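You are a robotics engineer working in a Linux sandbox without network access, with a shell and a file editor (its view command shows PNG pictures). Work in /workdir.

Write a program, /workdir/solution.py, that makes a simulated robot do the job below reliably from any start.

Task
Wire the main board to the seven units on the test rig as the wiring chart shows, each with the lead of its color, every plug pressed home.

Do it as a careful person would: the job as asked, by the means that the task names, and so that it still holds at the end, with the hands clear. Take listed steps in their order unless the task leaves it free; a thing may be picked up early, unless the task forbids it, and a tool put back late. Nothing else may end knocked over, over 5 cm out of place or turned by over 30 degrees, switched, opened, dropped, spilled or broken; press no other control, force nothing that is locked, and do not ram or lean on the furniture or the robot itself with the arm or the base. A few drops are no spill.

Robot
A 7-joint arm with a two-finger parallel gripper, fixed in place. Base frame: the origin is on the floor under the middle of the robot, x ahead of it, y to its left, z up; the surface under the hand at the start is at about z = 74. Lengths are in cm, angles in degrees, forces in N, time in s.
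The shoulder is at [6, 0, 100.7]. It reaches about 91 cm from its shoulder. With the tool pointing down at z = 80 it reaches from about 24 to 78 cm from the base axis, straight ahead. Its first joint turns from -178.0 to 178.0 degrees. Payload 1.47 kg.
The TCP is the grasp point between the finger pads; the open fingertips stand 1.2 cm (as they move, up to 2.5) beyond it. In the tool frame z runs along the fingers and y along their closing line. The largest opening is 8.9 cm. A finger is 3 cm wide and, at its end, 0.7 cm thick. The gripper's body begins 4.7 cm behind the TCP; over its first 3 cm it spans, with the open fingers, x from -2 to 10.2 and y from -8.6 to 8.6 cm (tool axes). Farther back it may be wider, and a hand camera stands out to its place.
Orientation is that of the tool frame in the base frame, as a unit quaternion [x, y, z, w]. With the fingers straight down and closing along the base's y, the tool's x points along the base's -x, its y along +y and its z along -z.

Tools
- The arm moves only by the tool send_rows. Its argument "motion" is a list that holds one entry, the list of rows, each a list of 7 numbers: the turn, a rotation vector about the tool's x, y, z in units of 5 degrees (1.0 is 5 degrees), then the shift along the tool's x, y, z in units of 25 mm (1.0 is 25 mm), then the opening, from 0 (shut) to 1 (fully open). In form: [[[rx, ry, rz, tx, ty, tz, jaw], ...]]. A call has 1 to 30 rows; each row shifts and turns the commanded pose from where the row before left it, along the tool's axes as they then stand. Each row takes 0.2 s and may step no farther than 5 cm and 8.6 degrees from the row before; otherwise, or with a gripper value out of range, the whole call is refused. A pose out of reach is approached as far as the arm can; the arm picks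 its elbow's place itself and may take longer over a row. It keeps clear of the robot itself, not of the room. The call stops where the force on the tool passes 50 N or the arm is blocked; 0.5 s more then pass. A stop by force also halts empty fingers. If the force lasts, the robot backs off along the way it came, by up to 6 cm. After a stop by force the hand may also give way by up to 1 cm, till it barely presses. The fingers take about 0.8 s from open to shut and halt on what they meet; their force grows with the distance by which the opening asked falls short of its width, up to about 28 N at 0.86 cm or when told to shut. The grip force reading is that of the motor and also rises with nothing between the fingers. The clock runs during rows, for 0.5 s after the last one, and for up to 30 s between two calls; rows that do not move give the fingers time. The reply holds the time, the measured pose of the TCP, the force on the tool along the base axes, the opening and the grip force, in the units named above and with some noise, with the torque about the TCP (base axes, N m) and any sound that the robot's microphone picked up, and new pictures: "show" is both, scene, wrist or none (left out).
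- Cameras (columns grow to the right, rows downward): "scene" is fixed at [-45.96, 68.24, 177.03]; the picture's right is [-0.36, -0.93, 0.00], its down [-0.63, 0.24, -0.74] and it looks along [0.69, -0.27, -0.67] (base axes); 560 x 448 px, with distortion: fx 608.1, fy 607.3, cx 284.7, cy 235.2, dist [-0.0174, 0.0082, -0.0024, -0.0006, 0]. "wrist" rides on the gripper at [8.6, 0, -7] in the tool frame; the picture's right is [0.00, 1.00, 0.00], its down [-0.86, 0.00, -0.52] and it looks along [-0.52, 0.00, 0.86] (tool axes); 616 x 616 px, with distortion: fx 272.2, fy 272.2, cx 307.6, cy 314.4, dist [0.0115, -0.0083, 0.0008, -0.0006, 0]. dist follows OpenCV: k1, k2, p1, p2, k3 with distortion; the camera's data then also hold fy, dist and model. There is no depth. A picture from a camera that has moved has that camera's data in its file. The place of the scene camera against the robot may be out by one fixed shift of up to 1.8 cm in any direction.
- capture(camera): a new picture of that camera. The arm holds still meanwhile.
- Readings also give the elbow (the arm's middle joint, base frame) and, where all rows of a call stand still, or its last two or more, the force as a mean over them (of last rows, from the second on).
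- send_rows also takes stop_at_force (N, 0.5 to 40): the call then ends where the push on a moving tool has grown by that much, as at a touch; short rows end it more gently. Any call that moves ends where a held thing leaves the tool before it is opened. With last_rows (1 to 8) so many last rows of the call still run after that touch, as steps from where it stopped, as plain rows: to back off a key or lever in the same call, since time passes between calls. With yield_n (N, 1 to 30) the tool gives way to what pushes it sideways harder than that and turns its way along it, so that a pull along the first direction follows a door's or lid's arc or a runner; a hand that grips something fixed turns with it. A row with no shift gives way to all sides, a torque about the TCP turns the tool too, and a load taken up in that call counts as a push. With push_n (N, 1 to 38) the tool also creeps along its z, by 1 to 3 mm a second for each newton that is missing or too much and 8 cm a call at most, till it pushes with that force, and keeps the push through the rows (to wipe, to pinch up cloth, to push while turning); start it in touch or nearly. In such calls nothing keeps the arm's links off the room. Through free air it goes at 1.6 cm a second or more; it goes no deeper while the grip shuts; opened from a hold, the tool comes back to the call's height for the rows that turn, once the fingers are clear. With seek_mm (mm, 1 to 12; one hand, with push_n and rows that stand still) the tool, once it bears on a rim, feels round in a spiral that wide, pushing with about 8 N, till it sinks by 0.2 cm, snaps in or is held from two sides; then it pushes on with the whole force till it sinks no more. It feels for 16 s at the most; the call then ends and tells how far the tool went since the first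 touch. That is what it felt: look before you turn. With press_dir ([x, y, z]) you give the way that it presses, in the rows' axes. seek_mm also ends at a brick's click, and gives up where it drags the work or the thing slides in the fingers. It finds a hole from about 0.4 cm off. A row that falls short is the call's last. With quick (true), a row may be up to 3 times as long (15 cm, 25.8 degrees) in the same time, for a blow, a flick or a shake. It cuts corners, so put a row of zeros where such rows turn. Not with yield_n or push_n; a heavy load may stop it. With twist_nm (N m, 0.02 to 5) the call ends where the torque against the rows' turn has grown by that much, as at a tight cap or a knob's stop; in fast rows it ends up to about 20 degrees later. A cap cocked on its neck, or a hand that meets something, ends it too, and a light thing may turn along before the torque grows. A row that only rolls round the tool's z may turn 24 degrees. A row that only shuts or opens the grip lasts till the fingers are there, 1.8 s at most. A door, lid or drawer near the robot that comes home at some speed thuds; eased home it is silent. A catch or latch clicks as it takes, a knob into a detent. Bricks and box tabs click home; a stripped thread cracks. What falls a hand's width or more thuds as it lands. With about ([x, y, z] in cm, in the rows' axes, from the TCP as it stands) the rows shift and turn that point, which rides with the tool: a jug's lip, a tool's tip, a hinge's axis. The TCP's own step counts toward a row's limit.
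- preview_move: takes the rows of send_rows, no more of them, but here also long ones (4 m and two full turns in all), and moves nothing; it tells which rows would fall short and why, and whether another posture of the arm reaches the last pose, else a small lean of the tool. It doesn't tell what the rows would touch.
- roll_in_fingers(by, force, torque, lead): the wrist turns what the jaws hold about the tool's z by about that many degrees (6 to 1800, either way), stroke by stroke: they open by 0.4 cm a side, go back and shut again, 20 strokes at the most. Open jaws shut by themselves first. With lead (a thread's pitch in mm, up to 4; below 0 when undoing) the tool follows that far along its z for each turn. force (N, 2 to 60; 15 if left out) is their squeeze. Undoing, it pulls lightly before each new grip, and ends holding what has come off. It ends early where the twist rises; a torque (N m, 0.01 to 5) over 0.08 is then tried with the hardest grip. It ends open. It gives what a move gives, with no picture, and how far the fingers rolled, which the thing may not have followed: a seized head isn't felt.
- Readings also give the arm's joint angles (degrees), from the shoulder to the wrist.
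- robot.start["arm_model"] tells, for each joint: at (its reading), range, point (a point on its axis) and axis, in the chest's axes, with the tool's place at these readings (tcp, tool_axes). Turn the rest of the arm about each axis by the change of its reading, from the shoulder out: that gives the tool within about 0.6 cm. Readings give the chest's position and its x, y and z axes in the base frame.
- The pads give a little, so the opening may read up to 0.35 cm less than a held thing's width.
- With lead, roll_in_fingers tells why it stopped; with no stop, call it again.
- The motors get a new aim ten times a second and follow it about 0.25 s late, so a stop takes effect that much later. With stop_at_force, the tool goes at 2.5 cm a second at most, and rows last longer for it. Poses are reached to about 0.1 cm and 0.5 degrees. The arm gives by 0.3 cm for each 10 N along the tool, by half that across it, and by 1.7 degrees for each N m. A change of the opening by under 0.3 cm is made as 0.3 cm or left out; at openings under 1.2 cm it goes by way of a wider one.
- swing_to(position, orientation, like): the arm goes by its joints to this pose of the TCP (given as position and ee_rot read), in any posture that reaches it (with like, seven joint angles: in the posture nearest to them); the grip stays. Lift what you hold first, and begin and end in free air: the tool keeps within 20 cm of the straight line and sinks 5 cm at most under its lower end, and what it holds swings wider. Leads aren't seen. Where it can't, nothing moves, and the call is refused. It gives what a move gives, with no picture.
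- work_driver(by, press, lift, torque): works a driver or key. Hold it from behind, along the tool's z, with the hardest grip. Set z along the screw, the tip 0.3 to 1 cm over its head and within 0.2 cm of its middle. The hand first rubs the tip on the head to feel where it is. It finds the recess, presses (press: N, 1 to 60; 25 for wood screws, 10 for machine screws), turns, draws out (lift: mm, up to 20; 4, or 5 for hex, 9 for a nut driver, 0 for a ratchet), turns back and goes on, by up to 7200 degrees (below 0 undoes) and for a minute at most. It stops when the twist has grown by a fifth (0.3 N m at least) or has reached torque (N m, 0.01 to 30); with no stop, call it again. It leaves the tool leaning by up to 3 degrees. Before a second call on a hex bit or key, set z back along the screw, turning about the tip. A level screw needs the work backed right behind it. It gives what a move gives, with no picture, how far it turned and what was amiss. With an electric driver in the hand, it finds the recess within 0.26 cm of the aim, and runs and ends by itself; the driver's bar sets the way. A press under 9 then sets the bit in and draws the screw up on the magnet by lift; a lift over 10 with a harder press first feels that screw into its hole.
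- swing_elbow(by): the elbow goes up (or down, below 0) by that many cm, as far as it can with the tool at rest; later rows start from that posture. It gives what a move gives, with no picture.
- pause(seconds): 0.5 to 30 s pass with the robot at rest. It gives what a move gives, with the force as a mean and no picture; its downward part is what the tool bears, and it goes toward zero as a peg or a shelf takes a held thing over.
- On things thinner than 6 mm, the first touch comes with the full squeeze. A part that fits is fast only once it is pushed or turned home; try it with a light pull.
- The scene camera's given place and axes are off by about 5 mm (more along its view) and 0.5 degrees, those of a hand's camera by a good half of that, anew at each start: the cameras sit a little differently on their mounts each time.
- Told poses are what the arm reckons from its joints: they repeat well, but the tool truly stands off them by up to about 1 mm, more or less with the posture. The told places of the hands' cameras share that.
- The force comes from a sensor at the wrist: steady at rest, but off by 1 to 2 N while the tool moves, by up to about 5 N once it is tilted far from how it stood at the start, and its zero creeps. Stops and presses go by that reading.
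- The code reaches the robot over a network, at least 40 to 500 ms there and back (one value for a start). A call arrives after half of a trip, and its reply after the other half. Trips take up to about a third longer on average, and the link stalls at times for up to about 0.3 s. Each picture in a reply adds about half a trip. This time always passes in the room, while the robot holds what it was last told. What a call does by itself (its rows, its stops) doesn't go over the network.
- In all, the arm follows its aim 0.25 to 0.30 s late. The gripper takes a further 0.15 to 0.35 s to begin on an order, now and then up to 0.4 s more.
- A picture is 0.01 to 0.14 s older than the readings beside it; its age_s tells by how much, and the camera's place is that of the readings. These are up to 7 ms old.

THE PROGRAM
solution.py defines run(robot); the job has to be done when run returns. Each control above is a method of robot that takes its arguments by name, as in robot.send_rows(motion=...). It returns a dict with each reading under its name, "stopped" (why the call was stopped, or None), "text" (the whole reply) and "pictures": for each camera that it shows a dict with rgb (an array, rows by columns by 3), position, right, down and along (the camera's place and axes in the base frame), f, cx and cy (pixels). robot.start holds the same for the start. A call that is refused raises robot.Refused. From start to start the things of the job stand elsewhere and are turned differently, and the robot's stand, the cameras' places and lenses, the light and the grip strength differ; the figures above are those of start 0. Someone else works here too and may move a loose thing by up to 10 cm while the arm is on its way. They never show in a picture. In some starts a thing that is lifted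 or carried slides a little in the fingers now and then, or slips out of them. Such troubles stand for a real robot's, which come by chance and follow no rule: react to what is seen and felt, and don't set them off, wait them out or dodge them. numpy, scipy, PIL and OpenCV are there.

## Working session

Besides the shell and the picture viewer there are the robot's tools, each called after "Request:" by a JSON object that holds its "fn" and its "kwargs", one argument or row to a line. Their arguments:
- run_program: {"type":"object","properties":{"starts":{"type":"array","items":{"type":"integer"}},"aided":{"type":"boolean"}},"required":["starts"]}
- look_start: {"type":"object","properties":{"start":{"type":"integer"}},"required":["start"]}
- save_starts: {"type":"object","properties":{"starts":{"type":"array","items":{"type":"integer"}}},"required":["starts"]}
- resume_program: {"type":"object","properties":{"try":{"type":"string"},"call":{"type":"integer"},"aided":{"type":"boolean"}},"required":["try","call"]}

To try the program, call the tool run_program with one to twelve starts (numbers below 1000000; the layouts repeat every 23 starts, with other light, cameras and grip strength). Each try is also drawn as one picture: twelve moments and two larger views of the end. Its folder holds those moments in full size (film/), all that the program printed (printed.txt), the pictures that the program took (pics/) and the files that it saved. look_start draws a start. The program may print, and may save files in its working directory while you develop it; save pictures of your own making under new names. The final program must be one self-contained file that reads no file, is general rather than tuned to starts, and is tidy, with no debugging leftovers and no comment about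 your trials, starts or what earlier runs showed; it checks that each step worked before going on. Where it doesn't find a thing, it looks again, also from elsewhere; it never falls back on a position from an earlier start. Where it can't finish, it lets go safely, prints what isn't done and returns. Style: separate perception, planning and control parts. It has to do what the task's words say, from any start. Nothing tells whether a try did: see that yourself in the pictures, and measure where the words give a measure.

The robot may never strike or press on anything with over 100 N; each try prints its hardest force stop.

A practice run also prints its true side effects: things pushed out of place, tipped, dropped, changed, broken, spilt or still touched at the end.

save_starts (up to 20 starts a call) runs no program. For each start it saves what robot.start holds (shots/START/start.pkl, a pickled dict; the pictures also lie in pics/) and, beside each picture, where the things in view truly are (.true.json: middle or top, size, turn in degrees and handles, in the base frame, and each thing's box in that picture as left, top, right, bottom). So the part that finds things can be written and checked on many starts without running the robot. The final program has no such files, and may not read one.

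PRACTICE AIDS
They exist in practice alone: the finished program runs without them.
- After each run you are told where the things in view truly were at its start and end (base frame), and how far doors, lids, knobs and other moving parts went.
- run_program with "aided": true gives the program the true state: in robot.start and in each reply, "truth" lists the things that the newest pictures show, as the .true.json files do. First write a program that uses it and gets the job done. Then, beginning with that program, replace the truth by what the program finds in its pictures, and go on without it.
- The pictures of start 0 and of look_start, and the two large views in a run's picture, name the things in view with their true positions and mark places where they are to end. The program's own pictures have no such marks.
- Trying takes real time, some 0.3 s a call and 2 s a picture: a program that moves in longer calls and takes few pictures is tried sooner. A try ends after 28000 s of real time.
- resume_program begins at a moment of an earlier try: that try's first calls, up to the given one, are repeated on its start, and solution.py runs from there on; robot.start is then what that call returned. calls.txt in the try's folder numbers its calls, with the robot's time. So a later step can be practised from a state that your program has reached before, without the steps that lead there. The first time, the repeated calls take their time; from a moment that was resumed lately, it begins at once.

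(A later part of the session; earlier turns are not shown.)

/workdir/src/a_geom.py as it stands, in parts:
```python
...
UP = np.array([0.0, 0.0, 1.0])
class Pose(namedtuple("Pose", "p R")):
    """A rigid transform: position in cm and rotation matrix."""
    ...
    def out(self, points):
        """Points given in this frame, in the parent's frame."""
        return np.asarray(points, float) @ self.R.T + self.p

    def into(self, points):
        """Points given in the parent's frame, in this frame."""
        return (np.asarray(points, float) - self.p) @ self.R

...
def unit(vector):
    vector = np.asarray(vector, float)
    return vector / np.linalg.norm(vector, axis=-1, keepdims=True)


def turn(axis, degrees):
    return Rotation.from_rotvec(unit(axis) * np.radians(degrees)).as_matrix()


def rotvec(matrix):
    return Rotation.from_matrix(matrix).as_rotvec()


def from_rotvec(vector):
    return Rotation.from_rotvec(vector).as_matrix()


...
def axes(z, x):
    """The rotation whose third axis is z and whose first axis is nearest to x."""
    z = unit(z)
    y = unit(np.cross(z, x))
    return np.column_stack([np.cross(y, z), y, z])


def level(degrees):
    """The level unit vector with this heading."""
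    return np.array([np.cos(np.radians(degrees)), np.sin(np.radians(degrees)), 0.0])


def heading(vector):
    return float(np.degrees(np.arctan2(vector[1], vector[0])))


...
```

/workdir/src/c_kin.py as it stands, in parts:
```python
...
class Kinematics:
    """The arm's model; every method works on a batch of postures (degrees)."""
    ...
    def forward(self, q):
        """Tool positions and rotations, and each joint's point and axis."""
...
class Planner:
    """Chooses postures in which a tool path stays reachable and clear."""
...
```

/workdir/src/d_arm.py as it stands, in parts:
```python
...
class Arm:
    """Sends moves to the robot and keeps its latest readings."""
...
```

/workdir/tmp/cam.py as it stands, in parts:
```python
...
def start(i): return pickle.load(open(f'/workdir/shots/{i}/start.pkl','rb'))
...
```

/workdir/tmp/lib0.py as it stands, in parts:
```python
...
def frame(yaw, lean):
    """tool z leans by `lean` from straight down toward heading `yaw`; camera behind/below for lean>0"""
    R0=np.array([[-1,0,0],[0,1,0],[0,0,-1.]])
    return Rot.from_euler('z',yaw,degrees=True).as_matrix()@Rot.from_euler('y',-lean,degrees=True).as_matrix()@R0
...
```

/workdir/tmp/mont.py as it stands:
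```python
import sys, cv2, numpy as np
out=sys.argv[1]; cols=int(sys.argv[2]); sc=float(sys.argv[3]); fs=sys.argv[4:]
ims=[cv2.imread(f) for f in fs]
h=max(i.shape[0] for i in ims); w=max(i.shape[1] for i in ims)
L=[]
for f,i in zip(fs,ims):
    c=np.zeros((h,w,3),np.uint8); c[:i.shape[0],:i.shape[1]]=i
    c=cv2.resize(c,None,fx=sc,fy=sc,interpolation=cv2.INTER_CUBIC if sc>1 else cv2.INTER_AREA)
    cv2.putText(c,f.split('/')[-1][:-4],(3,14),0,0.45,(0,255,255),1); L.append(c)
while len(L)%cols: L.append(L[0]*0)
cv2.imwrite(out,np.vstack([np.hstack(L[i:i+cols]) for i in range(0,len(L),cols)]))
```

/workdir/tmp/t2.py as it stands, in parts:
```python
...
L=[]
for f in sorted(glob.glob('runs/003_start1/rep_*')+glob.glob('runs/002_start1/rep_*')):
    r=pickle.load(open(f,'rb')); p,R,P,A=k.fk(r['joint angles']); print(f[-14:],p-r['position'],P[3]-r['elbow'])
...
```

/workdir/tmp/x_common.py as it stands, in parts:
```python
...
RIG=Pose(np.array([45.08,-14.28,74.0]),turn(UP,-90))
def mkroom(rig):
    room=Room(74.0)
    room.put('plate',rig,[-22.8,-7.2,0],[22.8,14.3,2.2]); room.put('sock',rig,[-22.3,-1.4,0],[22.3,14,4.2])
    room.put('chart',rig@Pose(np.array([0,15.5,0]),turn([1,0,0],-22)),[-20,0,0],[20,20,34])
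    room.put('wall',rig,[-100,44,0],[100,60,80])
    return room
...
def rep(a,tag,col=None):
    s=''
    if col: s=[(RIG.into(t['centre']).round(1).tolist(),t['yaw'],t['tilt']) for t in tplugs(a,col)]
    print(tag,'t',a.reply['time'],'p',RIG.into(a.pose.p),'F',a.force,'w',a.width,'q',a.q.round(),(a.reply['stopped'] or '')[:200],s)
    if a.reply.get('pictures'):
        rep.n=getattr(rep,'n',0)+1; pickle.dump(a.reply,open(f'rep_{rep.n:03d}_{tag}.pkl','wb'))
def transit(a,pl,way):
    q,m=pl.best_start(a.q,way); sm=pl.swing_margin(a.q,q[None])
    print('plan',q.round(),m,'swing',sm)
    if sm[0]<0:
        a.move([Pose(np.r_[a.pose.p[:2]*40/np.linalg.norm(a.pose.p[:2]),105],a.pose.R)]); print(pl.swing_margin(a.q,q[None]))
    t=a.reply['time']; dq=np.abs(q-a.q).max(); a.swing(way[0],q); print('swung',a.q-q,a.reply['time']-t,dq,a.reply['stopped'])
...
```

```bash
cd /workdir; cat > src/b1_view.py <<'E'

# ---------------------------------------------------------------- perception: pictures

# Range of hue in degrees and least saturation of each lead's plastic; white is told apart otherwise.
HUES = {"red": (-14, 9, 0.5), "orange": (11, 33, 0.5), "yellow": (40, 64, 0.48), "green": (108, 141, 0.48),
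        "blue": (217, 243, 0.52), "purple": (251, 295, 0.42)}


class View:
    """A picture with the camera that took it."""

    def __init__(self, picture, tool=None, mount=None):
        self.rgb = picture["rgb"]
        self.matrix = np.array([[picture["f"], 0, picture["cx"]],
                                [0, picture.get("fy", picture["f"]), picture["cy"]], [0, 0, 1]])
        self.dist = np.array(picture.get("dist", np.zeros(5)), float)
        told = np.column_stack([picture["right"], picture["down"], picture["along"]])
        self.told = Pose(np.array(picture["position"], float), from_rotvec(rotvec(told)))
        self.camera = self.told if mount is None else self.told @ mount
        self.tool = tool
        self.hsv = cv2.cvtColor(cv2.GaussianBlur(self.rgb.astype(np.float32) / 255, (0, 0), 0.6), cv2.COLOR_RGB2HSV)

    def project(self, points, camera=None):
        """Pixels of points in the base frame; far outside the picture for what is behind the camera."""
        local = (camera or self.camera).into(points)
        depth = np.maximum(local[..., 2], 1e-3)
        x, y = local[..., 0] / depth, local[..., 1] / depth
        k1, k2, p1, p2, k3 = self.dist
        r2 = np.minimum(x * x + y * y, 3.0)
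        gain = 1 + r2 * (k1 + r2 * (k2 + r2 * k3))
        bent = np.stack([x * gain + 2 * p1 * x * y + p2 * (r2 + 2 * x * x),
                         y * gain + p1 * (r2 + 2 * y * y) + 2 * p2 * x * y], axis=-1)
        return np.clip(bent * np.diag(self.matrix)[:2] + self.matrix[:2, 2], -9999, 9999)

    def rays(self, pixels):
        flat = cv2.undistortPoints(np.asarray(pixels, float).reshape(-1, 1, 2), self.matrix, self.dist)[:, 0]
        return unit(np.column_stack([flat, np.ones(len(flat))]) @ self.camera.R.T)

    def on_level(self, pixels, z):
        """Where the pixels' rays meet the level plane at height z."""
        rays = self.rays(pixels)
        return self.camera.p + rays * (z - self.camera.p[2]) / np.minimum(rays[:, 2:], -1e-3)

    def scale(self, points):
        """Pixels per cm at these points."""
        return self.matrix[0, 0] / np.maximum(self.camera.into(points)[..., 2], 1.0)

    def sample(self, image, points):
        """The image's values at a 2-D array of points; 0 outside the picture."""
        pixels = self.project(points).astype(np.float32)
        return cv2.remap(image, pixels[..., 0], pixels[..., 1], cv2.INTER_LINEAR)


def grid(frame, xs, ys):
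    """Points in the frame's x-y plane; rows follow ys and columns follow xs."""
    x, y = np.meshgrid(xs, ys)
    return frame.out(np.stack([x, y, np.zeros_like(x)], axis=-1))


def hue_mask(hsv, low, high, saturation):
    return ((hsv[..., 0] - low) % 360 <= high - low) & (hsv[..., 1] >= saturation) & (hsv[..., 2] > 0.06)


def disc(radius):
    return cv2.getStructuringElement(cv2.MORPH_ELLIPSE, (2 * radius + 1, 2 * radius + 1))


def locate_board(view, bench_z):
    """The rig's rough frame from the green main board in one picture, or None."""
    pitch = 0.25
    xs, ys = np.arange(0, 100, pitch), np.arange(-80, 80, pitch)
    green = hue_mask(view.hsv, 115, 180, 0.35).astype(np.float32)
    flat = view.sample(green, grid(Pose(UP * (bench_z + 1.8), np.eye(3)), xs, ys)) > 0.5
    flat = cv2.morphologyEx(flat.astype(np.uint8), cv2.MORPH_CLOSE, disc(3))
    outlines = cv2.findContours(flat, cv2.RETR_EXTERNAL, cv2.CHAIN_APPROX_NONE)[0]
    for outline in sorted(outlines, key=cv2.contourArea, reverse=True)[:5]:
        centre, size, angle = cv2.minAreaRect(outline)
        if size[0] < size[1]:
            size, angle = size[::-1], angle + 90
        length, depth = np.array(size) * pitch
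        if abs(length - 28) < 3 and 5.5 < depth < 12 and cv2.contourArea(outline) > 0.45 * size[0] * size[1]:
            middle = np.array([xs[0] + centre[0] * pitch, ys[0] + centre[1] * pitch, bench_z])
            if level(angle + 90) @ middle < 0:
                angle += 180
            return Pose(middle + (6.3 - depth / 2) * level(angle + 90), turn(UP, angle))
    return None

E
cat > tmp/t6.py <<'E'
exec(open('src/a_geom.py').read()+open('src/b1_view.py').read())
import pickle
np.set_printoptions(precision=1,suppress=True)
for i in range(12):
    d=pickle.load(open(f'shots/{i}/start.pkl','rb'))
    r=[locate_board(View(d['pictures'][c]),74) for c in ('scene','wrist')]
    print(i,[(x.p,round(heading(x.R[:,0]),1)) if x else None for x in r])
E
python3 tmp/t6.py
cat > tmp/e4.py <<'E'
CAM=Pose(np.array([8.6,0,-7.]),np.array([[0,1,0],[-0.856,0,-0.517],[-0.517,0,0.856]]).T)
def gaze(target,dist,side,tilt,above=15):
    """side: heading of camera side; tilt: ray from vertical, positive = camera stands out toward side"""
    d=level(side); ray=-UP*np.cos(np.radians(tilt))-d*np.sin(np.radians(tilt))
    t=np.radians(tilt+above-31.1); z=-UP*np.cos(t)-d*np.sin(t); R=axes(z,d)
    return Pose(target-dist*ray-R@CAM.p,R)
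def run(robot):
    a=Arm(robot)
    rig=locate_board(View(robot.start['pictures']['scene']),74) or locate_board(View(robot.start['pictures']['wrist']),74)
    global RIG; RIG=rig
    pl=Planner(Kinematics(robot.start),mkroom(rig)); h=heading(rig.R[:,0])
    for tag,t,d,side,tilt in (('top',[0,3,3.7],24,90,-12),('L',[-5,3,3.7],21,180,35),('left',[-34,4,0],39,90,-20),('chart',[0,22,14],32,90,-50),('right',[34,4,0],39,90,-20),('R',[5,3,3.7],21,0,35),('F',[0,3,3.7],21,-90,25)):
        v=gaze(rig.out(t),d,h+side,tilt)
        transit(a,pl,[v,v]); a.reply['pictures']=robot.capture(camera='wrist')['pictures']; rep(a,tag)
    print(robot.capture(camera='scene').keys())
E
cat src/a_geom.py src/b1_view.py src/c_kin.py src/d_arm.py tmp/x_common.py tmp/e4.py > solution.py
```

```text
0 [(array([53.5, 24.2, 74. ]), -47.3), (array([52.4, 25.1, 74. ]), -45.5)]
1 [(array([ 44.9, -13. ,  74. ]), -89.2), None]
2 [(array([ 44.8, -10.6,  74. ]), -90.0), (array([44.8, -9. , 74. ]), -90.0)]
3 [(array([ 55.5, -14.9,  74. ]), -90.0), (array([ 54.8, -13.6,  74. ]), -90.0)]
4 [(array([ 48.2, -16.7,  74. ]), -89.4), None]
5 [(array([ 55.2, -17.2,  74. ]), -92.5), None]
6 [(array([ 49. , -13.4,  74. ]), -90.0), (array([ 49.5, -15.1,  74. ]), -95.2)]
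7 [(array([54., -9., 74.]), -90.0), None]
8 [(array([ 54. , -17.4,  74. ]), -90.0), None]
9 [(array([53. , 27.6, 74. ]), -45.0), (array([52.4, 24.7, 74. ]), -45.9)]
10 [(array([ 44.8, -18.5,  74. ]), -93.6), (array([ 44.8, -19. ,  74. ]), -90.0)]
11 [(array([ 58.1, -10.7,  74. ]), -91.8), (array([59.8, -9. , 74. ]), -90.0)]
```

Request:
{"fn": "run_program", "kwargs": {
  "starts": [0,1,4,11],
  "aided": true
}}

```text
start 0: the program crashed; ended at 5 s after 5 calls; force stops 0; side effects: none; picture: runs/005_start0/film.png
truly, at the start (base frame, cm): red lead middle [69.5, 5.9, 74.5]; red plug middle [56.2, 0.6, 74.7], turned -69.0 degrees; red plug middle [82.9, 10.9, 74.7], turned -70.0 degrees; blue lead middle [30.5, 61.0, 74.8]; blue plug middle [19.9, 51.4, 74.7], turned -48.0 degrees; blue plug middle [41.2, 70.5, 74.7], turned -48.0 degrees; white lead middle [29.2, 43.5, 74.3]; white plug middle [19.3, 33.2, 74.6], turned -44.0 degrees; white plug middle [39.3, 53.6, 74.6], turned -44.0 degrees; yellow lead middle [78.6, 9.6, 74.3]; yellow plug middle [68.1, -0.2, 74.7], turned -47.0 degrees; yellow plug middle [89.1, 19.3, 74.7], turned -47.0 degrees; purple lead middle [75.2, -2.2, 74.3]; purple plug middle [64.6, -11.8, 74.6], turned -48.0 degrees; purple plug middle [85.8, 7.3, 74.6], turned -48.0 degrees; orange lead middle [29.3, 52.8, 74.3]
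truly, at the end (base frame, cm): red lead middle [69.5, 5.9, 74.5]; red plug middle [56.2, 0.6, 74.7], turned -69.0 degrees; red plug middle [82.9, 10.9, 74.7], turned -70.0 degrees; blue lead middle [30.5, 61.0, 74.8]; blue plug middle [19.9, 51.4, 74.7], turned -48.0 degrees; blue plug middle [41.2, 70.5, 74.7], turned -48.0 degrees; white lead middle [29.2, 43.5, 74.3]; white plug middle [19.3, 33.2, 74.6], turned -44.0 degrees; white plug middle [39.3, 53.6, 74.6], turned -44.0 degrees; yellow lead middle [78.6, 9.6, 74.3]; yellow plug middle [68.1, -0.2, 74.7], turned -47.0 degrees; purple lead middle [75.2, -2.2, 74.3]; purple plug middle [64.6, -11.8, 74.6], turned -48.0 degrees; purple plug middle [85.8, 7.3, 74.6], turned -48.0 degrees; orange lead middle [29.3, 52.8, 74.3]; orange plug middle [22.7, 40.1, 74.7], turned -28.0 degrees
plan [ 22.  -7.   3. 145.  30.  17. -45.] 9.99999999999999 swing [7.65]
swung [ 0.31  0.07 -0.45 -0.15 -0.68  0.22  0.58] 2.6 86.51606491827795 None
top t 2.6 p [ 0.03 -6.28 16.95] F [-0.4  0.  -0.1] w 8.88 q [ 22.  -7.   2. 145.  30.  18. -44.]  
plan [ 57.  18. -18. 106. -16.  57. -84.] 9.999999999999986 swing [5.83]
swung [-2.69 -0.23  2.99 -0.13 -1.13  0.32  0.36] 2.1999999999999997 45.56629262421693 None
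L t 4.8 p [-6.6   3.03 17.12] F [-0.1 -0.1 -0.9] w 8.88 q [ 54.  18. -15. 106. -17.  57. -83.]  
plan [ 11. -52.  61. 147.  48.  36.  -3.] 9.999999999999991 swing [9.13]
Traceback (most recent call last):
  File "solution.py", line 417, in run
    transit(a,pl,[v,v]); a.reply['pictures']=robot.capture(camera='wrist')['pictures']; rep(a,tag)
    ~~~~~~~^^^^^^^^^^^^
  File "solution.py", line 402, in transit
    t=a.reply['time']; dq=np.abs(q-a.q).max(); a.swing(way[0],q); print('swung',a.q-q,a.reply['time']-t,dq,a.reply['stopped'])
                                               ~~~~~~~^^^^^^^^^^
  File "solution.py", line 374, in swing
    return bool(self.note(self.robot.swing_to(position=pose.p.tolist(), orientation=quaternion.tolist(),
                          ~~~~~~~~~~~~~~~~~~~^^^^^^^^^^^^^^^^^^^^^^^^^^^^^^^^^^^^^^^^^^^^^^^^^^^^^^^^^^^
Refused: it found no way there; nothing moved

start 1: the program crashed; ended at 6 s after 5 calls; force stops 0; side effects: none; picture: runs/005_start1/film.png
truly, at the start (base frame, cm): red lead middle [49.6, -47.3, 74.3]; red plug middle [35.3, -48.5, 74.7], turned -86.0 degrees; red plug middle [63.9, -46.3, 74.7], turned -86.0 degrees; blue lead middle [51.1, 23.2, 74.3]; blue plug middle [36.9, 24.9, 74.7], turned -97.0 degrees; blue plug middle [65.3, 21.4, 74.7], turned -97.0 degrees; white lead middle [45.7, 14.4, 74.3]; white plug middle [31.4, 15.2, 74.6], turned -94.0 degrees; white plug middle [60.0, 13.3, 74.6], turned -94.0 degrees; yellow lead middle [46.0, -41.7, 74.3]; yellow plug middle [31.7, -42.0, 74.7], turned -89.0 degrees; yellow plug middle [60.3, -41.6, 74.7], turned -89.0 degrees; purple lead middle [50.9, -55.7, 74.3]; purple plug middle [36.7, -54.6, 74.6], turned -95.0 degrees; purple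 plug middle [65.2, -57.1, 74.6], turned -95.0 degrees; orange lead middle [42.2, 20.7, 74.3]
truly, at the end (base frame, cm): red lead middle [49.6, -47.3, 74.3]; red plug middle [35.3, -48.5, 74.7], turned -86.0 degrees; red plug middle [63.9, -46.3, 74.7], turned -86.0 degrees; blue lead middle [51.1, 23.2, 74.3]; blue plug middle [36.9, 24.9, 74.7], turned -97.0 degrees; white lead middle [45.7, 14.4, 74.3]; white plug middle [31.4, 15.2, 74.6], turned -94.0 degrees; white plug middle [60.0, 13.3, 74.6], turned -94.0 degrees; yellow lead middle [46.0, -41.7, 74.3]; yellow plug middle [31.7, -42.0, 74.7], turned -89.0 degrees; yellow plug middle [60.3, -41.6, 74.7], turned -89.0 degrees; purple lead middle [50.9, -55.7, 74.3]; purple plug middle [36.7, -54.6, 74.6], turned -95.0 degrees; purple plug middle [65.2, -57.1, 74.6], turned -95.0 degrees; orange lead middle [42.2, 20.7, 74.3]; orange plug middle [27.9, 21.1, 74.7], turned -92.0 degrees
plan [-27. -35.   3. 167.  32.  25. -52.] 4.051767835207708 swing [4.05]
swung [ 1.27  0.   -1.6   0.06 -1.06 -0.22  0.28] 2.9 100.82015709700094 None
top t 2.9 p [-0.01 -6.29 16.96] F [ 0.  -0.1  0.1] w 8.88 q [-26. -35.   1. 167.  31.  25. -51.]  
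plan [-40.  -7.  39. 134. -19.  52. -80.] 9.99999999999998 swing [4.95]
swung [ 3.69  0.34 -3.54 -0.08 -0.75  0.12  0.32] 2.3000000000000003 50.04562403852383 None
L t 5.2 p [-6.64  3.04 17.1 ] F [-0.2 -0.2 -0.3] w 8.88 q [-37.  -6.  36. 134. -20.  52. -80.]  
plan [-20. -93.  55. 157.  59.  70.  -1.] 6.976356901421198 swing [6.98]
Traceback (most recent call last):
  File "solution.py", line 417, in run
    transit(a,pl,[v,v]); a.reply['pictures']=robot.capture(camera='wrist')['pictures']; rep(a,tag)
    ~~~~~~~^^^^^^^^^^^^
  File "solution.py", line 402, in transit
    t=a.reply['time']; dq=np.abs(q-a.q).max(); a.swing(way[0],q); print('swung',a.q-q,a.reply['time']-t,dq,a.reply['stopped'])
                                               ~~~~~~~^^^^^^^^^^
  File "solution.py", line 374, in swing
    return bool(self.note(self.robot.swing_to(position=pose.p.tolist(), orientation=quaternion.tolist(),
                          ~~~~~~~~~~~~~~~~~~~^^^^^^^^^^^^^^^^^^^^^^^^^^^^^^^^^^^^^^^^^^^^^^^^^^^^^^^^^^^
Refused: it found no way there; nothing moved

start 4: the program crashed; ended at 5 s after 5 calls; force stops 0; side effects: none; picture: runs/005_start4/film.png
truly, at the start (base frame, cm): red lead middle [49.3, -46.4, 74.3]; red plug middle [35.0, -47.6, 74.7], turned -85.0 degrees; red plug middle [63.6, -45.3, 74.7], turned -85.0 degrees; blue lead middle [56.0, 21.9, 74.3]; blue plug middle [41.8, 22.9, 74.7], turned -94.0 degrees; blue plug middle [70.3, 20.8, 74.7], turned -94.0 degrees; white lead middle [52.1, 14.6, 74.4]; white plug middle [37.9, 15.7, 74.6], turned -96.0 degrees; white plug middle [66.2, 12.7, 74.6], turned -98.0 degrees; yellow lead middle [49.9, -39.7, 74.3]; yellow plug middle [35.6, -39.6, 74.7], turned -91.0 degrees; yellow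 plug middle [64.2, -40.0, 74.7], turned -91.0 degrees; purple lead middle [54.7, -51.6, 74.3]; purple plug middle [40.5, -53.9, 74.6], turned -81.0 degrees; purple plug middle [68.8, -49.5, 74.6], turned -81.0 degrees; orange lead middle [58.6, 15.9, 74.4]
truly, at the end (base frame, cm): red lead middle [49.3, -46.4, 74.3]; red plug middle [35.0, -47.6, 74.7], turned -85.0 degrees; red plug middle [63.6, -45.3, 74.7], turned -85.0 degrees; blue lead middle [56.0, 21.9, 74.3]; blue plug middle [41.8, 22.9, 74.7], turned -94.0 degrees; white lead middle [52.1, 14.6, 74.4]; white plug middle [37.9, 15.7, 74.6], turned -96.0 degrees; white plug middle [66.2, 12.7, 74.6], turned -98.0 degrees; yellow lead middle [49.9, -39.7, 74.3]; yellow plug middle [35.6, -39.6, 74.7], turned -91.0 degrees; yellow plug middle [64.2, -40.0, 74.7], turned -91.0 degrees; purple lead middle [54.7, -51.6, 74.3]; purple plug middle [40.5, -53.9, 74.6], turned -81.0 degrees; purple plug middle [68.8, -49.5, 74.6], turned -81.0 degrees; orange lead middle [58.6, 15.9, 74.4]; orange plug middle [44.4, 16.3, 74.8], turned -96.0 degrees
plan [-30. -23.   3. 158.  36.  23. -58.] 7.040649893045327 swing [7.04]
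swung [ 2.04 -0.04 -2.27  0.12 -1.12 -0.35  0.66] 2.5 80.44277780164629 None
top t 2.5 p [ 0.03 -6.29 16.97] F [-0.2  0.2  0.3] w 8.88 q [-28. -23.   0. 158.  35.  23. -58.]  
plan [ 18.   1. -24. 127. -23.  52. -81.] 9.99999999999999 swing [5.97]
swung [-4.97  0.21  5.02 -0.18 -0.23  0.23  0.08] 2.3 58.373993023842544 None
L t 4.8 p [-6.61  3.03 17.03] F [-0.3 -0.1  0.1] w 8.88 q [ 13.   2. -18. 127. -24.  52. -81.]  
plan [-10. -70.  48. 161.  42.  47.   5.] 6.013378723229361 swing [6.01]
Traceback (most recent call last):
  File "solution.py", line 417, in run
    transit(a,pl,[v,v]); a.reply['pictures']=robot.capture(camera='wrist')['pictures']; rep(a,tag)
    ~~~~~~~^^^^^^^^^^^^
  File "solution.py", line 402, in transit
    t=a.reply['time']; dq=np.abs(q-a.q).max(); a.swing(way[0],q); print('swung',a.q-q,a.reply['time']-t,dq,a.reply['stopped'])
                                               ~~~~~~~^^^^^^^^^^
  File "solution.py", line 374, in swing
    return bool(self.note(self.robot.swing_to(position=pose.p.tolist(), orientation=quaternion.tolist(),
                          ~~~~~~~~~~~~~~~~~~~^^^^^^^^^^^^^^^^^^^^^^^^^^^^^^^^^^^^^^^^^^^^^^^^^^^^^^^^^^^
Refused: it found no way there; nothing moved

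start 11: the program ran to its end; ended at 19 s after 15 calls; force stops 0; side effects: none; picture: runs/005_start11/film.png
truly, at the start (base frame, cm): red lead middle [66.1, -37.4, 74.3]; red plug middle [52.1, -40.2, 74.7], turned -80.0 degrees; red plug middle [80.2, -34.9, 74.7], turned -79.0 degrees; blue lead middle [69.2, 31.0, 74.3]; blue plug middle [54.9, 30.7, 74.7], turned -89.0 degrees; blue plug middle [83.5, 31.1, 74.7], turned -89.0 degrees; white lead middle [62.2, 20.8, 74.3]; white plug middle [48.1, 18.7, 74.6], turned -82.0 degrees; white plug middle [76.4, 22.7, 74.6], turned -82.0 degrees; yellow lead middle [56.4, -38.0, 74.5]; yellow plug middle [42.2, -36.1, 74.7], turned -98.0 degrees; yellow plug middle [70.5, -40.1, 74.7], turned -98.0 degrees; purple lead middle [58.4, -44.7, 74.3]; purple plug middle [44.1, -45.5, 74.6], turned -87.0 degrees; purple plug middle [72.7, -44.1, 74.6], turned -87.0 degrees; orange lead middle [68.5, 24.4, 74.3]
truly, at the end (base frame, cm): red lead middle [66.1, -37.4, 74.3]; red plug middle [52.1, -40.2, 74.7], turned -80.0 degrees; red plug middle [80.2, -34.9, 74.7], turned -79.0 degrees; blue lead middle [69.2, 31.0, 74.3]; blue plug middle [54.9, 30.7, 74.7], turned -89.0 degrees; blue plug middle [83.5, 31.1, 74.7], turned -89.0 degrees; white lead middle [62.2, 20.8, 74.3]; white plug middle [48.1, 18.7, 74.6], turned -82.0 degrees; white plug middle [76.4, 22.7, 74.6], turned -82.0 degrees; yellow lead middle [56.4, -38.0, 74.5]; yellow plug middle [42.2, -36.1, 74.7], turned -98.0 degrees; yellow plug middle [70.5, -40.1, 74.7], turned -98.0 degrees; purple lead middle [58.4, -44.7, 74.3]; purple plug middle [72.7, -44.1, 74.6], turned -87.0 degrees; orange lead middle [68.5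, 24.4, 74.3]; orange plug middle [54.2, 24.0, 74.7], turned -89.0 degrees
plan [ 67. -50. -80. 141. -74.  41.  37.] 9.999999999999991 swing [7.65]
swung [-0.63  3.17 -0.27  0.17  2.43 -2.72 -1.12] 3.0 108.6841142691618 None
top t 3.0 p [-0.04 -6.25 16.91] F [ 0.3  0.  -0.4] w 8.88 q [ 66. -46. -80. 142. -72.  38.  36.]  
plan [ 127.  -48. -103.   97.  -63.   87.  -52.] 9.99999999999999 swing [5.85]
swung [-0.26 -0.45  0.49  0.03 -0.34  0.2  -0.03] 2.5999999999999996 87.8749709856673 None
L t 5.6 p [-6.65  2.99 17.04] F [-0.5  0.3 -0.2] w 8.88 q [ 127.  -48. -103.   97.  -64.   87.  -52.]  
plan [ 157.   32. -123.  142.   11.   27.   30.] 5.436440371989856 swing [5.44]
swung [-1.69  1.48  1.62 -0.2   3.5   0.48 -2.52] 2.5 81.81592483385239 None
left t 8.1 p [-34.01 -12.18  25.98] F [ 0.1 -0.2 -0.6] w 8.88 q [ 155.   33. -121.  142.   14.   27.   27.]  
plan [  91.  -15. -108.  152.  -12.  -40.  -11.] 9.00590705686678 swing [7.78]
swung [-1.66 -1.77  2.52  0.22  2.41  0.14 -2.98] 2.200000000000001 67.24119474653851 None
chart t 10.3 p [ 0.03  0.37 23.82] F [ 0.  -0.3 -0.5] w 8.88 q [  89.  -17. -105.  152.  -10.  -40.  -14.]  
plan [  56.  -26. -104.  113.    5.   38.  -57.] 9.999999999999988 swing [10.03]
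swung [-0.2   0.34  0.07  0.26  0.8  -0.24 -0.52] 2.5 77.54323890084065 None
right t 12.8 p [ 33.96 -12.2   25.93] F [ 0.2  0.2 -0.9] w 8.88 q [  55.  -25. -104.  113.    6.   37.  -58.]  
plan [ 23.  56. -77.  83.  66.  98.  37.] 9.999999999999995 swing [6.87]
swung [-1.05 -2.9   3.76 -0.   -3.29 -2.48  1.38] 2.6999999999999993 94.92101105574974 None
R t 15.5 p [ 6.65  3.04 17.03] F [ 0.1 -0.5 -0.3] w 8.88 q [ 22.  53. -73.  83.  63.  96.  39.]  
plan [ 52.  63. -92. 103.  70.  79. 130.] 9.999999999999991 swing [5.43]
swung [ 0.1  -1.96  1.39  0.01 -1.88 -1.78  0.68] 2.8000000000000007 91.62374222988232 None
F t 18.3 p [ 0.01  3.76 17.16] F [ 0.   0.1 -0.6] w 8.88 q [ 52.  61. -90. 104.  68.  78. 131.]  
dict_keys(['stopped', 'text', 'taken', 'truth', 'pictures'])
```

```bash
cd /workdir; ls -l --time-style=full-iso runs/00[5-8]*/rep_00[17]* | cut -c30-; for R in $(ls -d runs/* | tail -4); do grep -E "^plan|^\[" $R/printed.txt | cut -c1-120; echo; done
```

```text
378 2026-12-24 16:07:36.370953080 +0000 runs/005_start0/rep_001_top.pkl
378 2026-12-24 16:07:39.730858877 +0000 runs/005_start1/rep_001_top.pkl
387 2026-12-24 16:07:36.359186888 +0000 runs/005_start11/rep_001_top.pkl
382 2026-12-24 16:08:11.063460359 +0000 runs/005_start11/rep_007_F.pkl
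388 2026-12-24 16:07:39.038742328 +0000 runs/005_start4/rep_001_top.pkl
plan [ 22.  -7.   3. 145.  30.  17. -45.] 9.99999999999999 swing [7.65]
plan [ 57.  18. -18. 106. -16.  57. -84.] 9.999999999999986 swing [5.83]
plan [ 11. -52.  61. 147.  48.  36.  -3.] 9.999999999999991 swing [9.13]

plan [-27. -35.   3. 167.  32.  25. -52.] 4.051767835207708 swing [4.05]
plan [-40.  -7.  39. 134. -19.  52. -80.] 9.99999999999998 swing [4.95]
plan [-20. -93.  55. 157.  59.  70.  -1.] 6.976356901421198 swing [6.98]

plan [ 67. -50. -80. 141. -74.  41.  37.] 9.999999999999991 swing [7.65]
plan [ 127.  -48. -103.   97.  -63.   87.  -52.] 9.99999999999999 swing [5.85]
plan [ 157.   32. -123.  142.   11.   27.   30.] 5.436440371989856 swing [5.44]
plan [  91.  -15. -108.  152.  -12.  -40.  -11.] 9.00590705686678 swing [7.78]
plan [  56.  -26. -104.  113.    5.   38.  -57.] 9.999999999999988 swing [10.03]
plan [ 23.  56. -77.  83.  66.  98.  37.] 9.999999999999995 swing [6.87]
plan [ 52.  63. -92. 103.  70.  79. 130.] 9.999999999999991 swing [5.43]

plan [-30. -23.   3. 158.  36.  23. -58.] 7.040649893045327 swing [7.04]
plan [ 18.   1. -24. 127. -23.  52. -81.] 9.99999999999999 swing [5.97]
plan [-10. -70.  48. 161.  42.  47.   5.] 6.013378723229361 swing [6.01]
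```

```bash
cd /workdir; cat > tmp/t7.py <<'E'
exec(open('src/a_geom.py').read()+open('src/c_kin.py').read())
import pickle
np.set_printoptions(precision=1,suppress=True,linewidth=200)
k=Kinematics(pickle.load(open('shots/1/start.pkl','rb')))
for a,b in (([54,18,-15,106,-17,57,-83],[11,-52,61,147,48,36,-3]),([-37,-6,36,134,-20,52,-80],[-20,-93,55,157,59,70,-1]),([13,2,-18,127,-24,52,-81],[-10,-70,48,161,42,47,5]),([127,-48,-103,97,-64,87,-52],[157,32,-123,142,11,27,30])):
    q=np.linspace(a,b,13); p,R,P,A=k.forward(q); d=unit(p[-1]-p[0]); r=p-p[0]
    print(np.linalg.norm(r-np.outer(r@d,d),axis=1).max(),p[:,2]-min(p[0,2],p[-1,2]),P[-1,3])
E
python3 tmp/t7.py; R=runs/005_start11/pics; python3 tmp/mont.py tmp/a.png 3 1 $(ls $R/*wrist.png | sed -n '2,6p;8p')
```

```text
8.861265233055805 [ 0.   2.2  4.9  7.8 10.6 12.9 14.6 15.6 15.6 14.9 13.4 11.3  8.8] [-16.    0.4 120.7]
3.6674319518468845 [0.  2.4 4.5 6.1 7.3 8.1 8.7 9.  9.1 9.  8.9 8.9 8.9] [-20.2  14.1 102.2]
5.896339715732868 [ 0.   2.1  4.4  6.7  8.7 10.4 11.7 12.4 12.5 12.2 11.5 10.5  9.4] [-19.3   8.4 114. ]
4.544403861839959 [0.  1.  1.6 2.  2.2 2.4 2.5 2.8 3.3 4.  5.2 6.8 8.8] [ -4.3   9.2 127.1]
```

View /workdir/tmp/a.png

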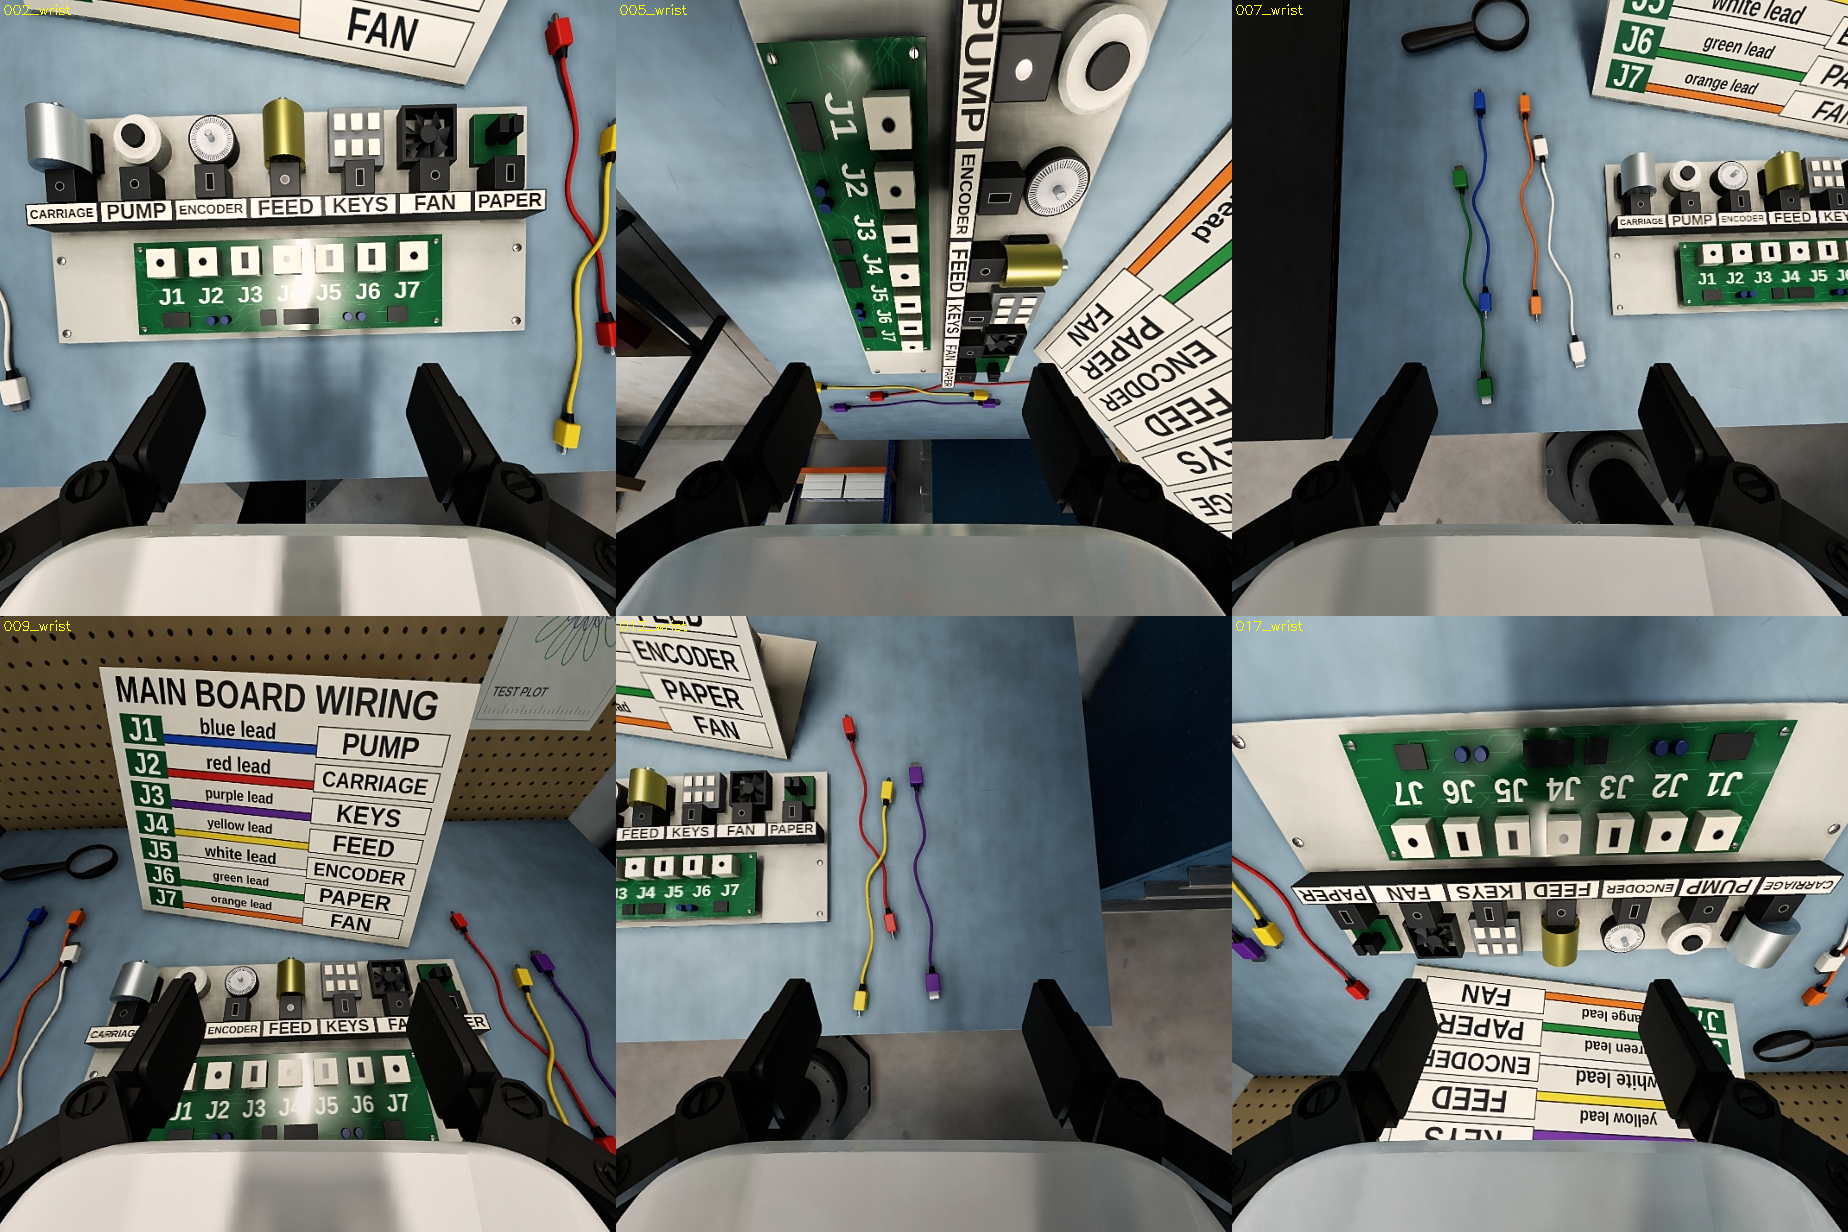

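```bash
cd /workdir; cat > src/b2_rig.py <<'E'

# ---------------------------------------------------------------- perception: the rig

# The rig's frame: origin on the bench under J4, x along the row toward J7, y toward the units.
# The board's sockets come first, from J1 on; then the units' sockets, in the same direction.
COUNT = 7
SOCKETS = np.array([[3.6 * (i - 3), 0.0, 3.8] for i in range(COUNT)] +
                   [[6.4 * (i - 3), 6.8, 3.4] for i in range(COUNT)])
PATCH_PITCH = 0.05


def grey(view):
    return view.rgb.astype(np.float32).mean(axis=2)


def peak(scores):
    """The column and row of the highest score, to a fraction of a pixel, and that score."""
    _, best, _, (col, row) = cv2.minMaxLoc(scores)
    place = np.array([col, row], float)
    if 0 < col < scores.shape[1] - 1 and 0 < row < scores.shape[0] - 1:
        for axis, (a, b) in enumerate((scores[row, [col - 1, col + 1]], scores[[row - 1, row + 1], col])):
            place[axis] += 0.5 * (a - b) / min(a - 2 * best + b, -1e-9)
    return place, best


def align_row(view, rig):
    """The rig's frame, refined by the row of white sockets, and how well they match."""
    pitch, reach = 0.1, 4.0
    xs, ys = np.arange(-13.2, 13.25, pitch), np.arange(-1.8, 1.85, pitch)
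    x, y = np.meshgrid((xs + 1.8) % 3.6 - 1.8, ys)
    pattern = (np.maximum(abs(x), abs(y)) < 1.25) & (np.hypot(x, y) > 0.4) & (abs(xs) < 12.2)
    whiteness = view.rgb.min(axis=2).astype(np.float32)
    found = []
    for angle in np.arange(-7.0, 7.1, 1.0):
        frame = rig @ Pose(UP * SOCKETS[0, 2], turn(UP, angle))
        flat = view.sample(whiteness, grid(frame, np.arange(xs[0] - reach, xs[-1] + reach, pitch),
                                           np.arange(ys[0] - reach, ys[-1] + reach, pitch)))
        place, score = peak(cv2.matchTemplate(flat, pattern.astype(np.float32), cv2.TM_CCOEFF_NORMED))
        found.append((Pose(frame.out(np.r_[place * pitch - reach, -SOCKETS[0, 2]]), frame.R), score))
    return max(found, key=lambda item: item[1])


def mouth_pattern(on_board, slot):
    """What a socket's mouth looks like: dark in white on the board, a bright rim in black at a unit."""
    x, y = np.meshgrid(*[np.arange(-0.95, 0.96, PATCH_PITCH)] * 2)
    beyond = np.maximum(abs(x) - 0.33, abs(y) - 0.72) if slot else np.hypot(x, y) - 0.34
    pattern = beyond > 0 if on_board else np.where(beyond > 0.02, 0.0, np.where(beyond > -0.08, 1.0, 0.15))
    return cv2.GaussianBlur(pattern.astype(np.float32), (0, 0), 1.2)


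def spot_mouths(view, rig, reach):
    """For each socket mouth seen near its expected place: its number, its pixel and whether it is a slot."""
    image, spots = grey(view), []
    steps = np.arange(-0.95 - reach, 0.96 + reach, PATCH_PITCH)
    for index, place in enumerate(SOCKETS):
        frame = rig @ Pose(place, np.eye(3))
        if view.scale(frame.p) < 9:
            continue
        patch = view.sample(image, grid(frame, steps, steps))
        matches = [peak(cv2.matchTemplate(patch, mouth_pattern(index < COUNT, slot), cv2.TM_CCOEFF_NORMED))
                   for slot in (False, True)]
        slot = bool(matches[1][1] > matches[0][1])
        shift, score = matches[slot]
        if score > (0.8 if index < COUNT else 0.55):
            spots.append((index, view.project(frame.out(np.r_[shift * PATCH_PITCH - reach, 0])), slot))
    return spots


def calibrate(views, rig):
    """The rig's frame and the hand camera's mounting error from views in different wrist poses.

    Also returns which sockets are slots, and how many views agree with the result."""
    def unpack(x):
        return rig @ Pose(x[:3], turn(UP, x[3])), Pose(x[4:7], from_rotvec(np.radians(x[7:10])))

    def misses(x):
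        frame, mount = unpack(x)
        return [view.project(frame.out(SOCKETS[index]), view.told @ mount) - pixel for view, index, pixel, _ in spots]

    def residuals(x):
        return np.r_[np.ravel(misses(x)), x[4:7] / 0.3, x[7:10] / 0.3]

    x = np.zeros(10)
    for reach in (0.9, 0.5):
        frame, mount = unpack(x)
        for view in views:
            view.camera = view.told @ mount
        spots = [(view, *spot) for view in views for spot in spot_mouths(view, frame, reach)]
        x = least_squares(residuals, x, loss="soft_l1", f_scale=0.7).x
    frame, mount = unpack(x)
    good = [spot for spot, miss in zip(spots, misses(x)) if np.linalg.norm(miss) < 2.5]
    slots = [sum(1 if slot else -1 for _, index, _, slot in good if index == i) > 0 for i in range(len(SOCKETS))]
    for view in views:
        view.camera = view.told @ mount
    return frame, mount, slots, sum(sum(spot[0] is view for spot in good) >= 5 for view in views)

E
cat > tmp/ld.py <<'E'
import glob,pickle,json,time
for _f in sorted(glob.glob('/workdir/src/[abc]*.py')): exec(open(_f).read())
np.set_printoptions(precision=2,suppress=True,linewidth=200)
def reps(run,pat='*'): return [pickle.load(open(f,'rb')) for f in sorted(glob.glob(f'/workdir/runs/{run}/rep_{pat}.pkl'))]
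def save(n,im): cv2.imwrite(n,np.ascontiguousarray(im[...,::-1]) if im.ndim==3 else im)
def tile(L,cols):
    L=list(L)
    while len(L)%cols: L.append(L[0]*0)
    return np.vstack([np.hstack(L[i:i+cols]) for i in range(0,len(L),cols)])
E
cat > tmp/t8.py <<'E'
exec(open('tmp/ld.py').read())
for run,idx in (('005_start11',(0,1,5,6)),('002_start1',(0,1,2,3,4,5,6))):
    R=reps(run); V=[View(R[i]['pictures']['wrist']) for i in idx]
    rig=locate_board(V[0],74) or Pose(np.array([44.9,-13,74]),turn(UP,-89)); print(rig.p,heading(rig.R[:,0])); rig,s=align_row(V[0],rig); print(rig.p,heading(rig.R[:,0]),s)
    rig,mount,slots,n=calibrate(V,rig); print(rig.p,heading(rig.R[:,0]),mount.p,np.degrees(rotvec(mount.R)),np.array(slots)*1,n)
    obs={}
    for v in V:
        sp=spot_mouths(v,rig,0.5)
        print(' '.join('%d:%s'%(i,np.round(px-v.project(rig.out(SOCKETS[i])),1)) for i,px,s in sp))
        for i,px,s in sp: obs.setdefault(i,[]).append((v,px))
    for i,o in sorted(obs.items()):
        if len(o)>2:
            r=least_squares(lambda P:np.ravel([v.project(rig.out(P))-px for v,px in o]),SOCKETS[i]); print(i,r.x,len(o),end='; ')
    print()
    if run[:3]=='005':
        v=V[0]; save('tmp/a.png',v.sample(v.rgb,grid(rig@Pose(UP*3.6,np.eye(3)),np.arange(-24,24,0.025),np.arange(16,-8,-0.025))))
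E
python3 tmp/t8.py
```

```text
[ 44.9 -13.   74. ] -89.00000000000001
[ 41.57 -11.53  74.  ] -90.0 0.22351622581481934
[ 41.57 -11.53  74.  ] -90.0 [0. 0. 0.] [0. 0. 0.] [0 0 0 0 0 0 0 0 0 0 0 0 0 0] 0





[ 45.14 -14.23  74.  ] -89.38394016027453
[ 44.99 -14.25  74.  ] -89.38394016027453 0.8895413875579834
[ 44.72 -14.23  74.03] -89.98501777911018 [ 0.01 -0.36 -0.26] [-0.23 -0.08  0.3 ] [0 0 1 0 1 1 0 0 0 1 0 1 0 1] 7
0:[-0.1 -0.1] 1:[-0.  -0.2] 2:[ 0. -0.] 3:[0.1 0. ] 4:[ 0.1 -0.1] 5:[ 0.1 -0.1] 6:[ 0.1 -0.1] 7:[-0.4 -0.2] 8:[-0.2 -0. ] 9:[-0.3 -0.5] 10:[-0.1 -0.1] 11:[-0.2 -0.2] 12:[-0.1 -0.1] 13:[-0.3  0.1]
0:[0.2 1. ] 1:[-0.1  0.3] 2:[-0.   0.3] 3:[0.  0.4] 7:[-0.4  0.1] 8:[-0.   0.1] 9:[-0.7  0.3] 10:[-0.2  0.2]
0:[-0.1 -0.3] 1:[-0.1 -0.2] 2:[-0.1 -0.3] 3:[ 0.1 -0.3] 4:[ 0.1 -0.5] 5:[-0.  -0.5] 6:[-0.3 -0.7] 8:[-0.2 -0.3] 9:[-0.6 -0.3] 10:[-0.1 -0.3] 11:[-0.8 -0.4] 12:[-0.5 -0.3]
3:[-0.1  0.3] 4:[-0.   0.5] 5:[0.2 0.5] 6:[-1.2  1. ] 10:[0.  0.3] 11:[-0.3  0.2] 12:[-0.1  0.5] 13:[-0.4  0.3]
1:[-0.2  0.2] 2:[-0.   0.2] 3:[-0.   0.2] 4:[-0.   0.3] 5:[0.1 0.2] 9:[-0.3  0.1] 10:[0.2 0.2] 11:[-0.2  0.1] 12:[0.2 0. ] 13:[-0.4  0.2]
0:[ 0.6 -0.4] 1:[ 0.6 -0.3] 2:[ 0.6 -0.3] 4:[ 0.5 -0.1] 5:[ 0.5 -0.1] 6:[ 0.5 -0.1] 7:[ 0.9 -0.4] 8:[ 0.9 -0.2] 9:[ 0.2 -0.4] 10:[ 0.5 -0.3] 11:[ 0.1 -0.1] 12:[ 0.5 -0.1] 13:[0.1 0.2]
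1:[0.3 0. ] 2:[0.2 0.1] 3:[0.2 0.1] 4:[0.3 0.1] 5:[0.3 0.1] 7:[ 0.4 -0.1] 8:[ 0.3 -0. ] 9:[-0.1  0. ] 10:[ 0.2 -0. ] 11:[-0.3  0.2]
0 [-10.81   0.01   3.81] 4; 1 [-7.2 -0.   3.8] 6; 2 [-3.61 -0.    3.8 ] 6; 3 [-0.    0.01  3.8 ] 6; 4 [3.59 0.   3.78] 6; 5 [7.19 0.   3.8 ] 6; 6 [10.84  0.01  3.75] 4; 7 [-19.16   6.76   3.47] 4; 8 [-12.81   6.8    3.4 ] 5; 9 [-6.38  6.79  3.41] 6; 10 [-0.    6.8   3.41] 7; 11 [6.42 6.8  3.4 ] 6; 12 [12.8   6.79  3.41] 5; 13 [19.24  6.83  3.37] 4; 
```

```bash
cd /workdir; sed -i 's/cv2.MORPH_CLOSE, disc(3))/cv2.MORPH_CLOSE, disc(6))/' src/b1_view.py; python3 tmp/t6.py; sed -i "s/,('002_start1',(0,1,2,3,4,5,6)))/,)/" tmp/t8.py; python3 tmp/t8.py
```

```text
0 [(array([53.5, 24.2, 74. ]), -47.3), (array([52.4, 25.1, 74. ]), -45.5)]
1 [(array([ 44.9, -13. ,  74. ]), -89.2), None]
2 [(array([ 44.8, -10.6,  74. ]), -90.0), (array([44.8, -9. , 74. ]), -90.0)]
3 [(array([ 55.6, -14.9,  74. ]), -90.0), (array([ 54.8, -13.6,  74. ]), -90.0)]
4 [(array([ 48.2, -16.7,  74. ]), -89.4), None]
5 [(array([ 55.2, -17.2,  74. ]), -92.5), None]
6 [(array([ 49. , -13.4,  74. ]), -90.0), (array([ 49.5, -14.9,  74. ]), -95.2)]
7 [(array([54., -9., 74.]), -90.0), None]
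8 [(array([ 54. , -17.4,  74. ]), -90.0), None]
9 [(array([53. , 27.6, 74. ]), -45.0), (array([52.4, 24.7, 74. ]), -45.9)]
10 [(array([ 44.8, -18.5,  74. ]), -93.6), (array([ 44.8, -19. ,  74. ]), -90.0)]
11 [(array([ 58.1, -10.7,  74. ]), -91.8), (array([59.8, -9. , 74. ]), -90.0)]
[ 44.9 -13.   74. ] -89.00000000000001
[ 41.57 -11.53  74.  ] -90.0 0.22351622581481934
[ 41.57 -11.53  74.  ] -90.0 [0. 0. 0.] [0. 0. 0.] [0 0 0 0 0 0 0 0 0 0 0 0 0 0] 0
```

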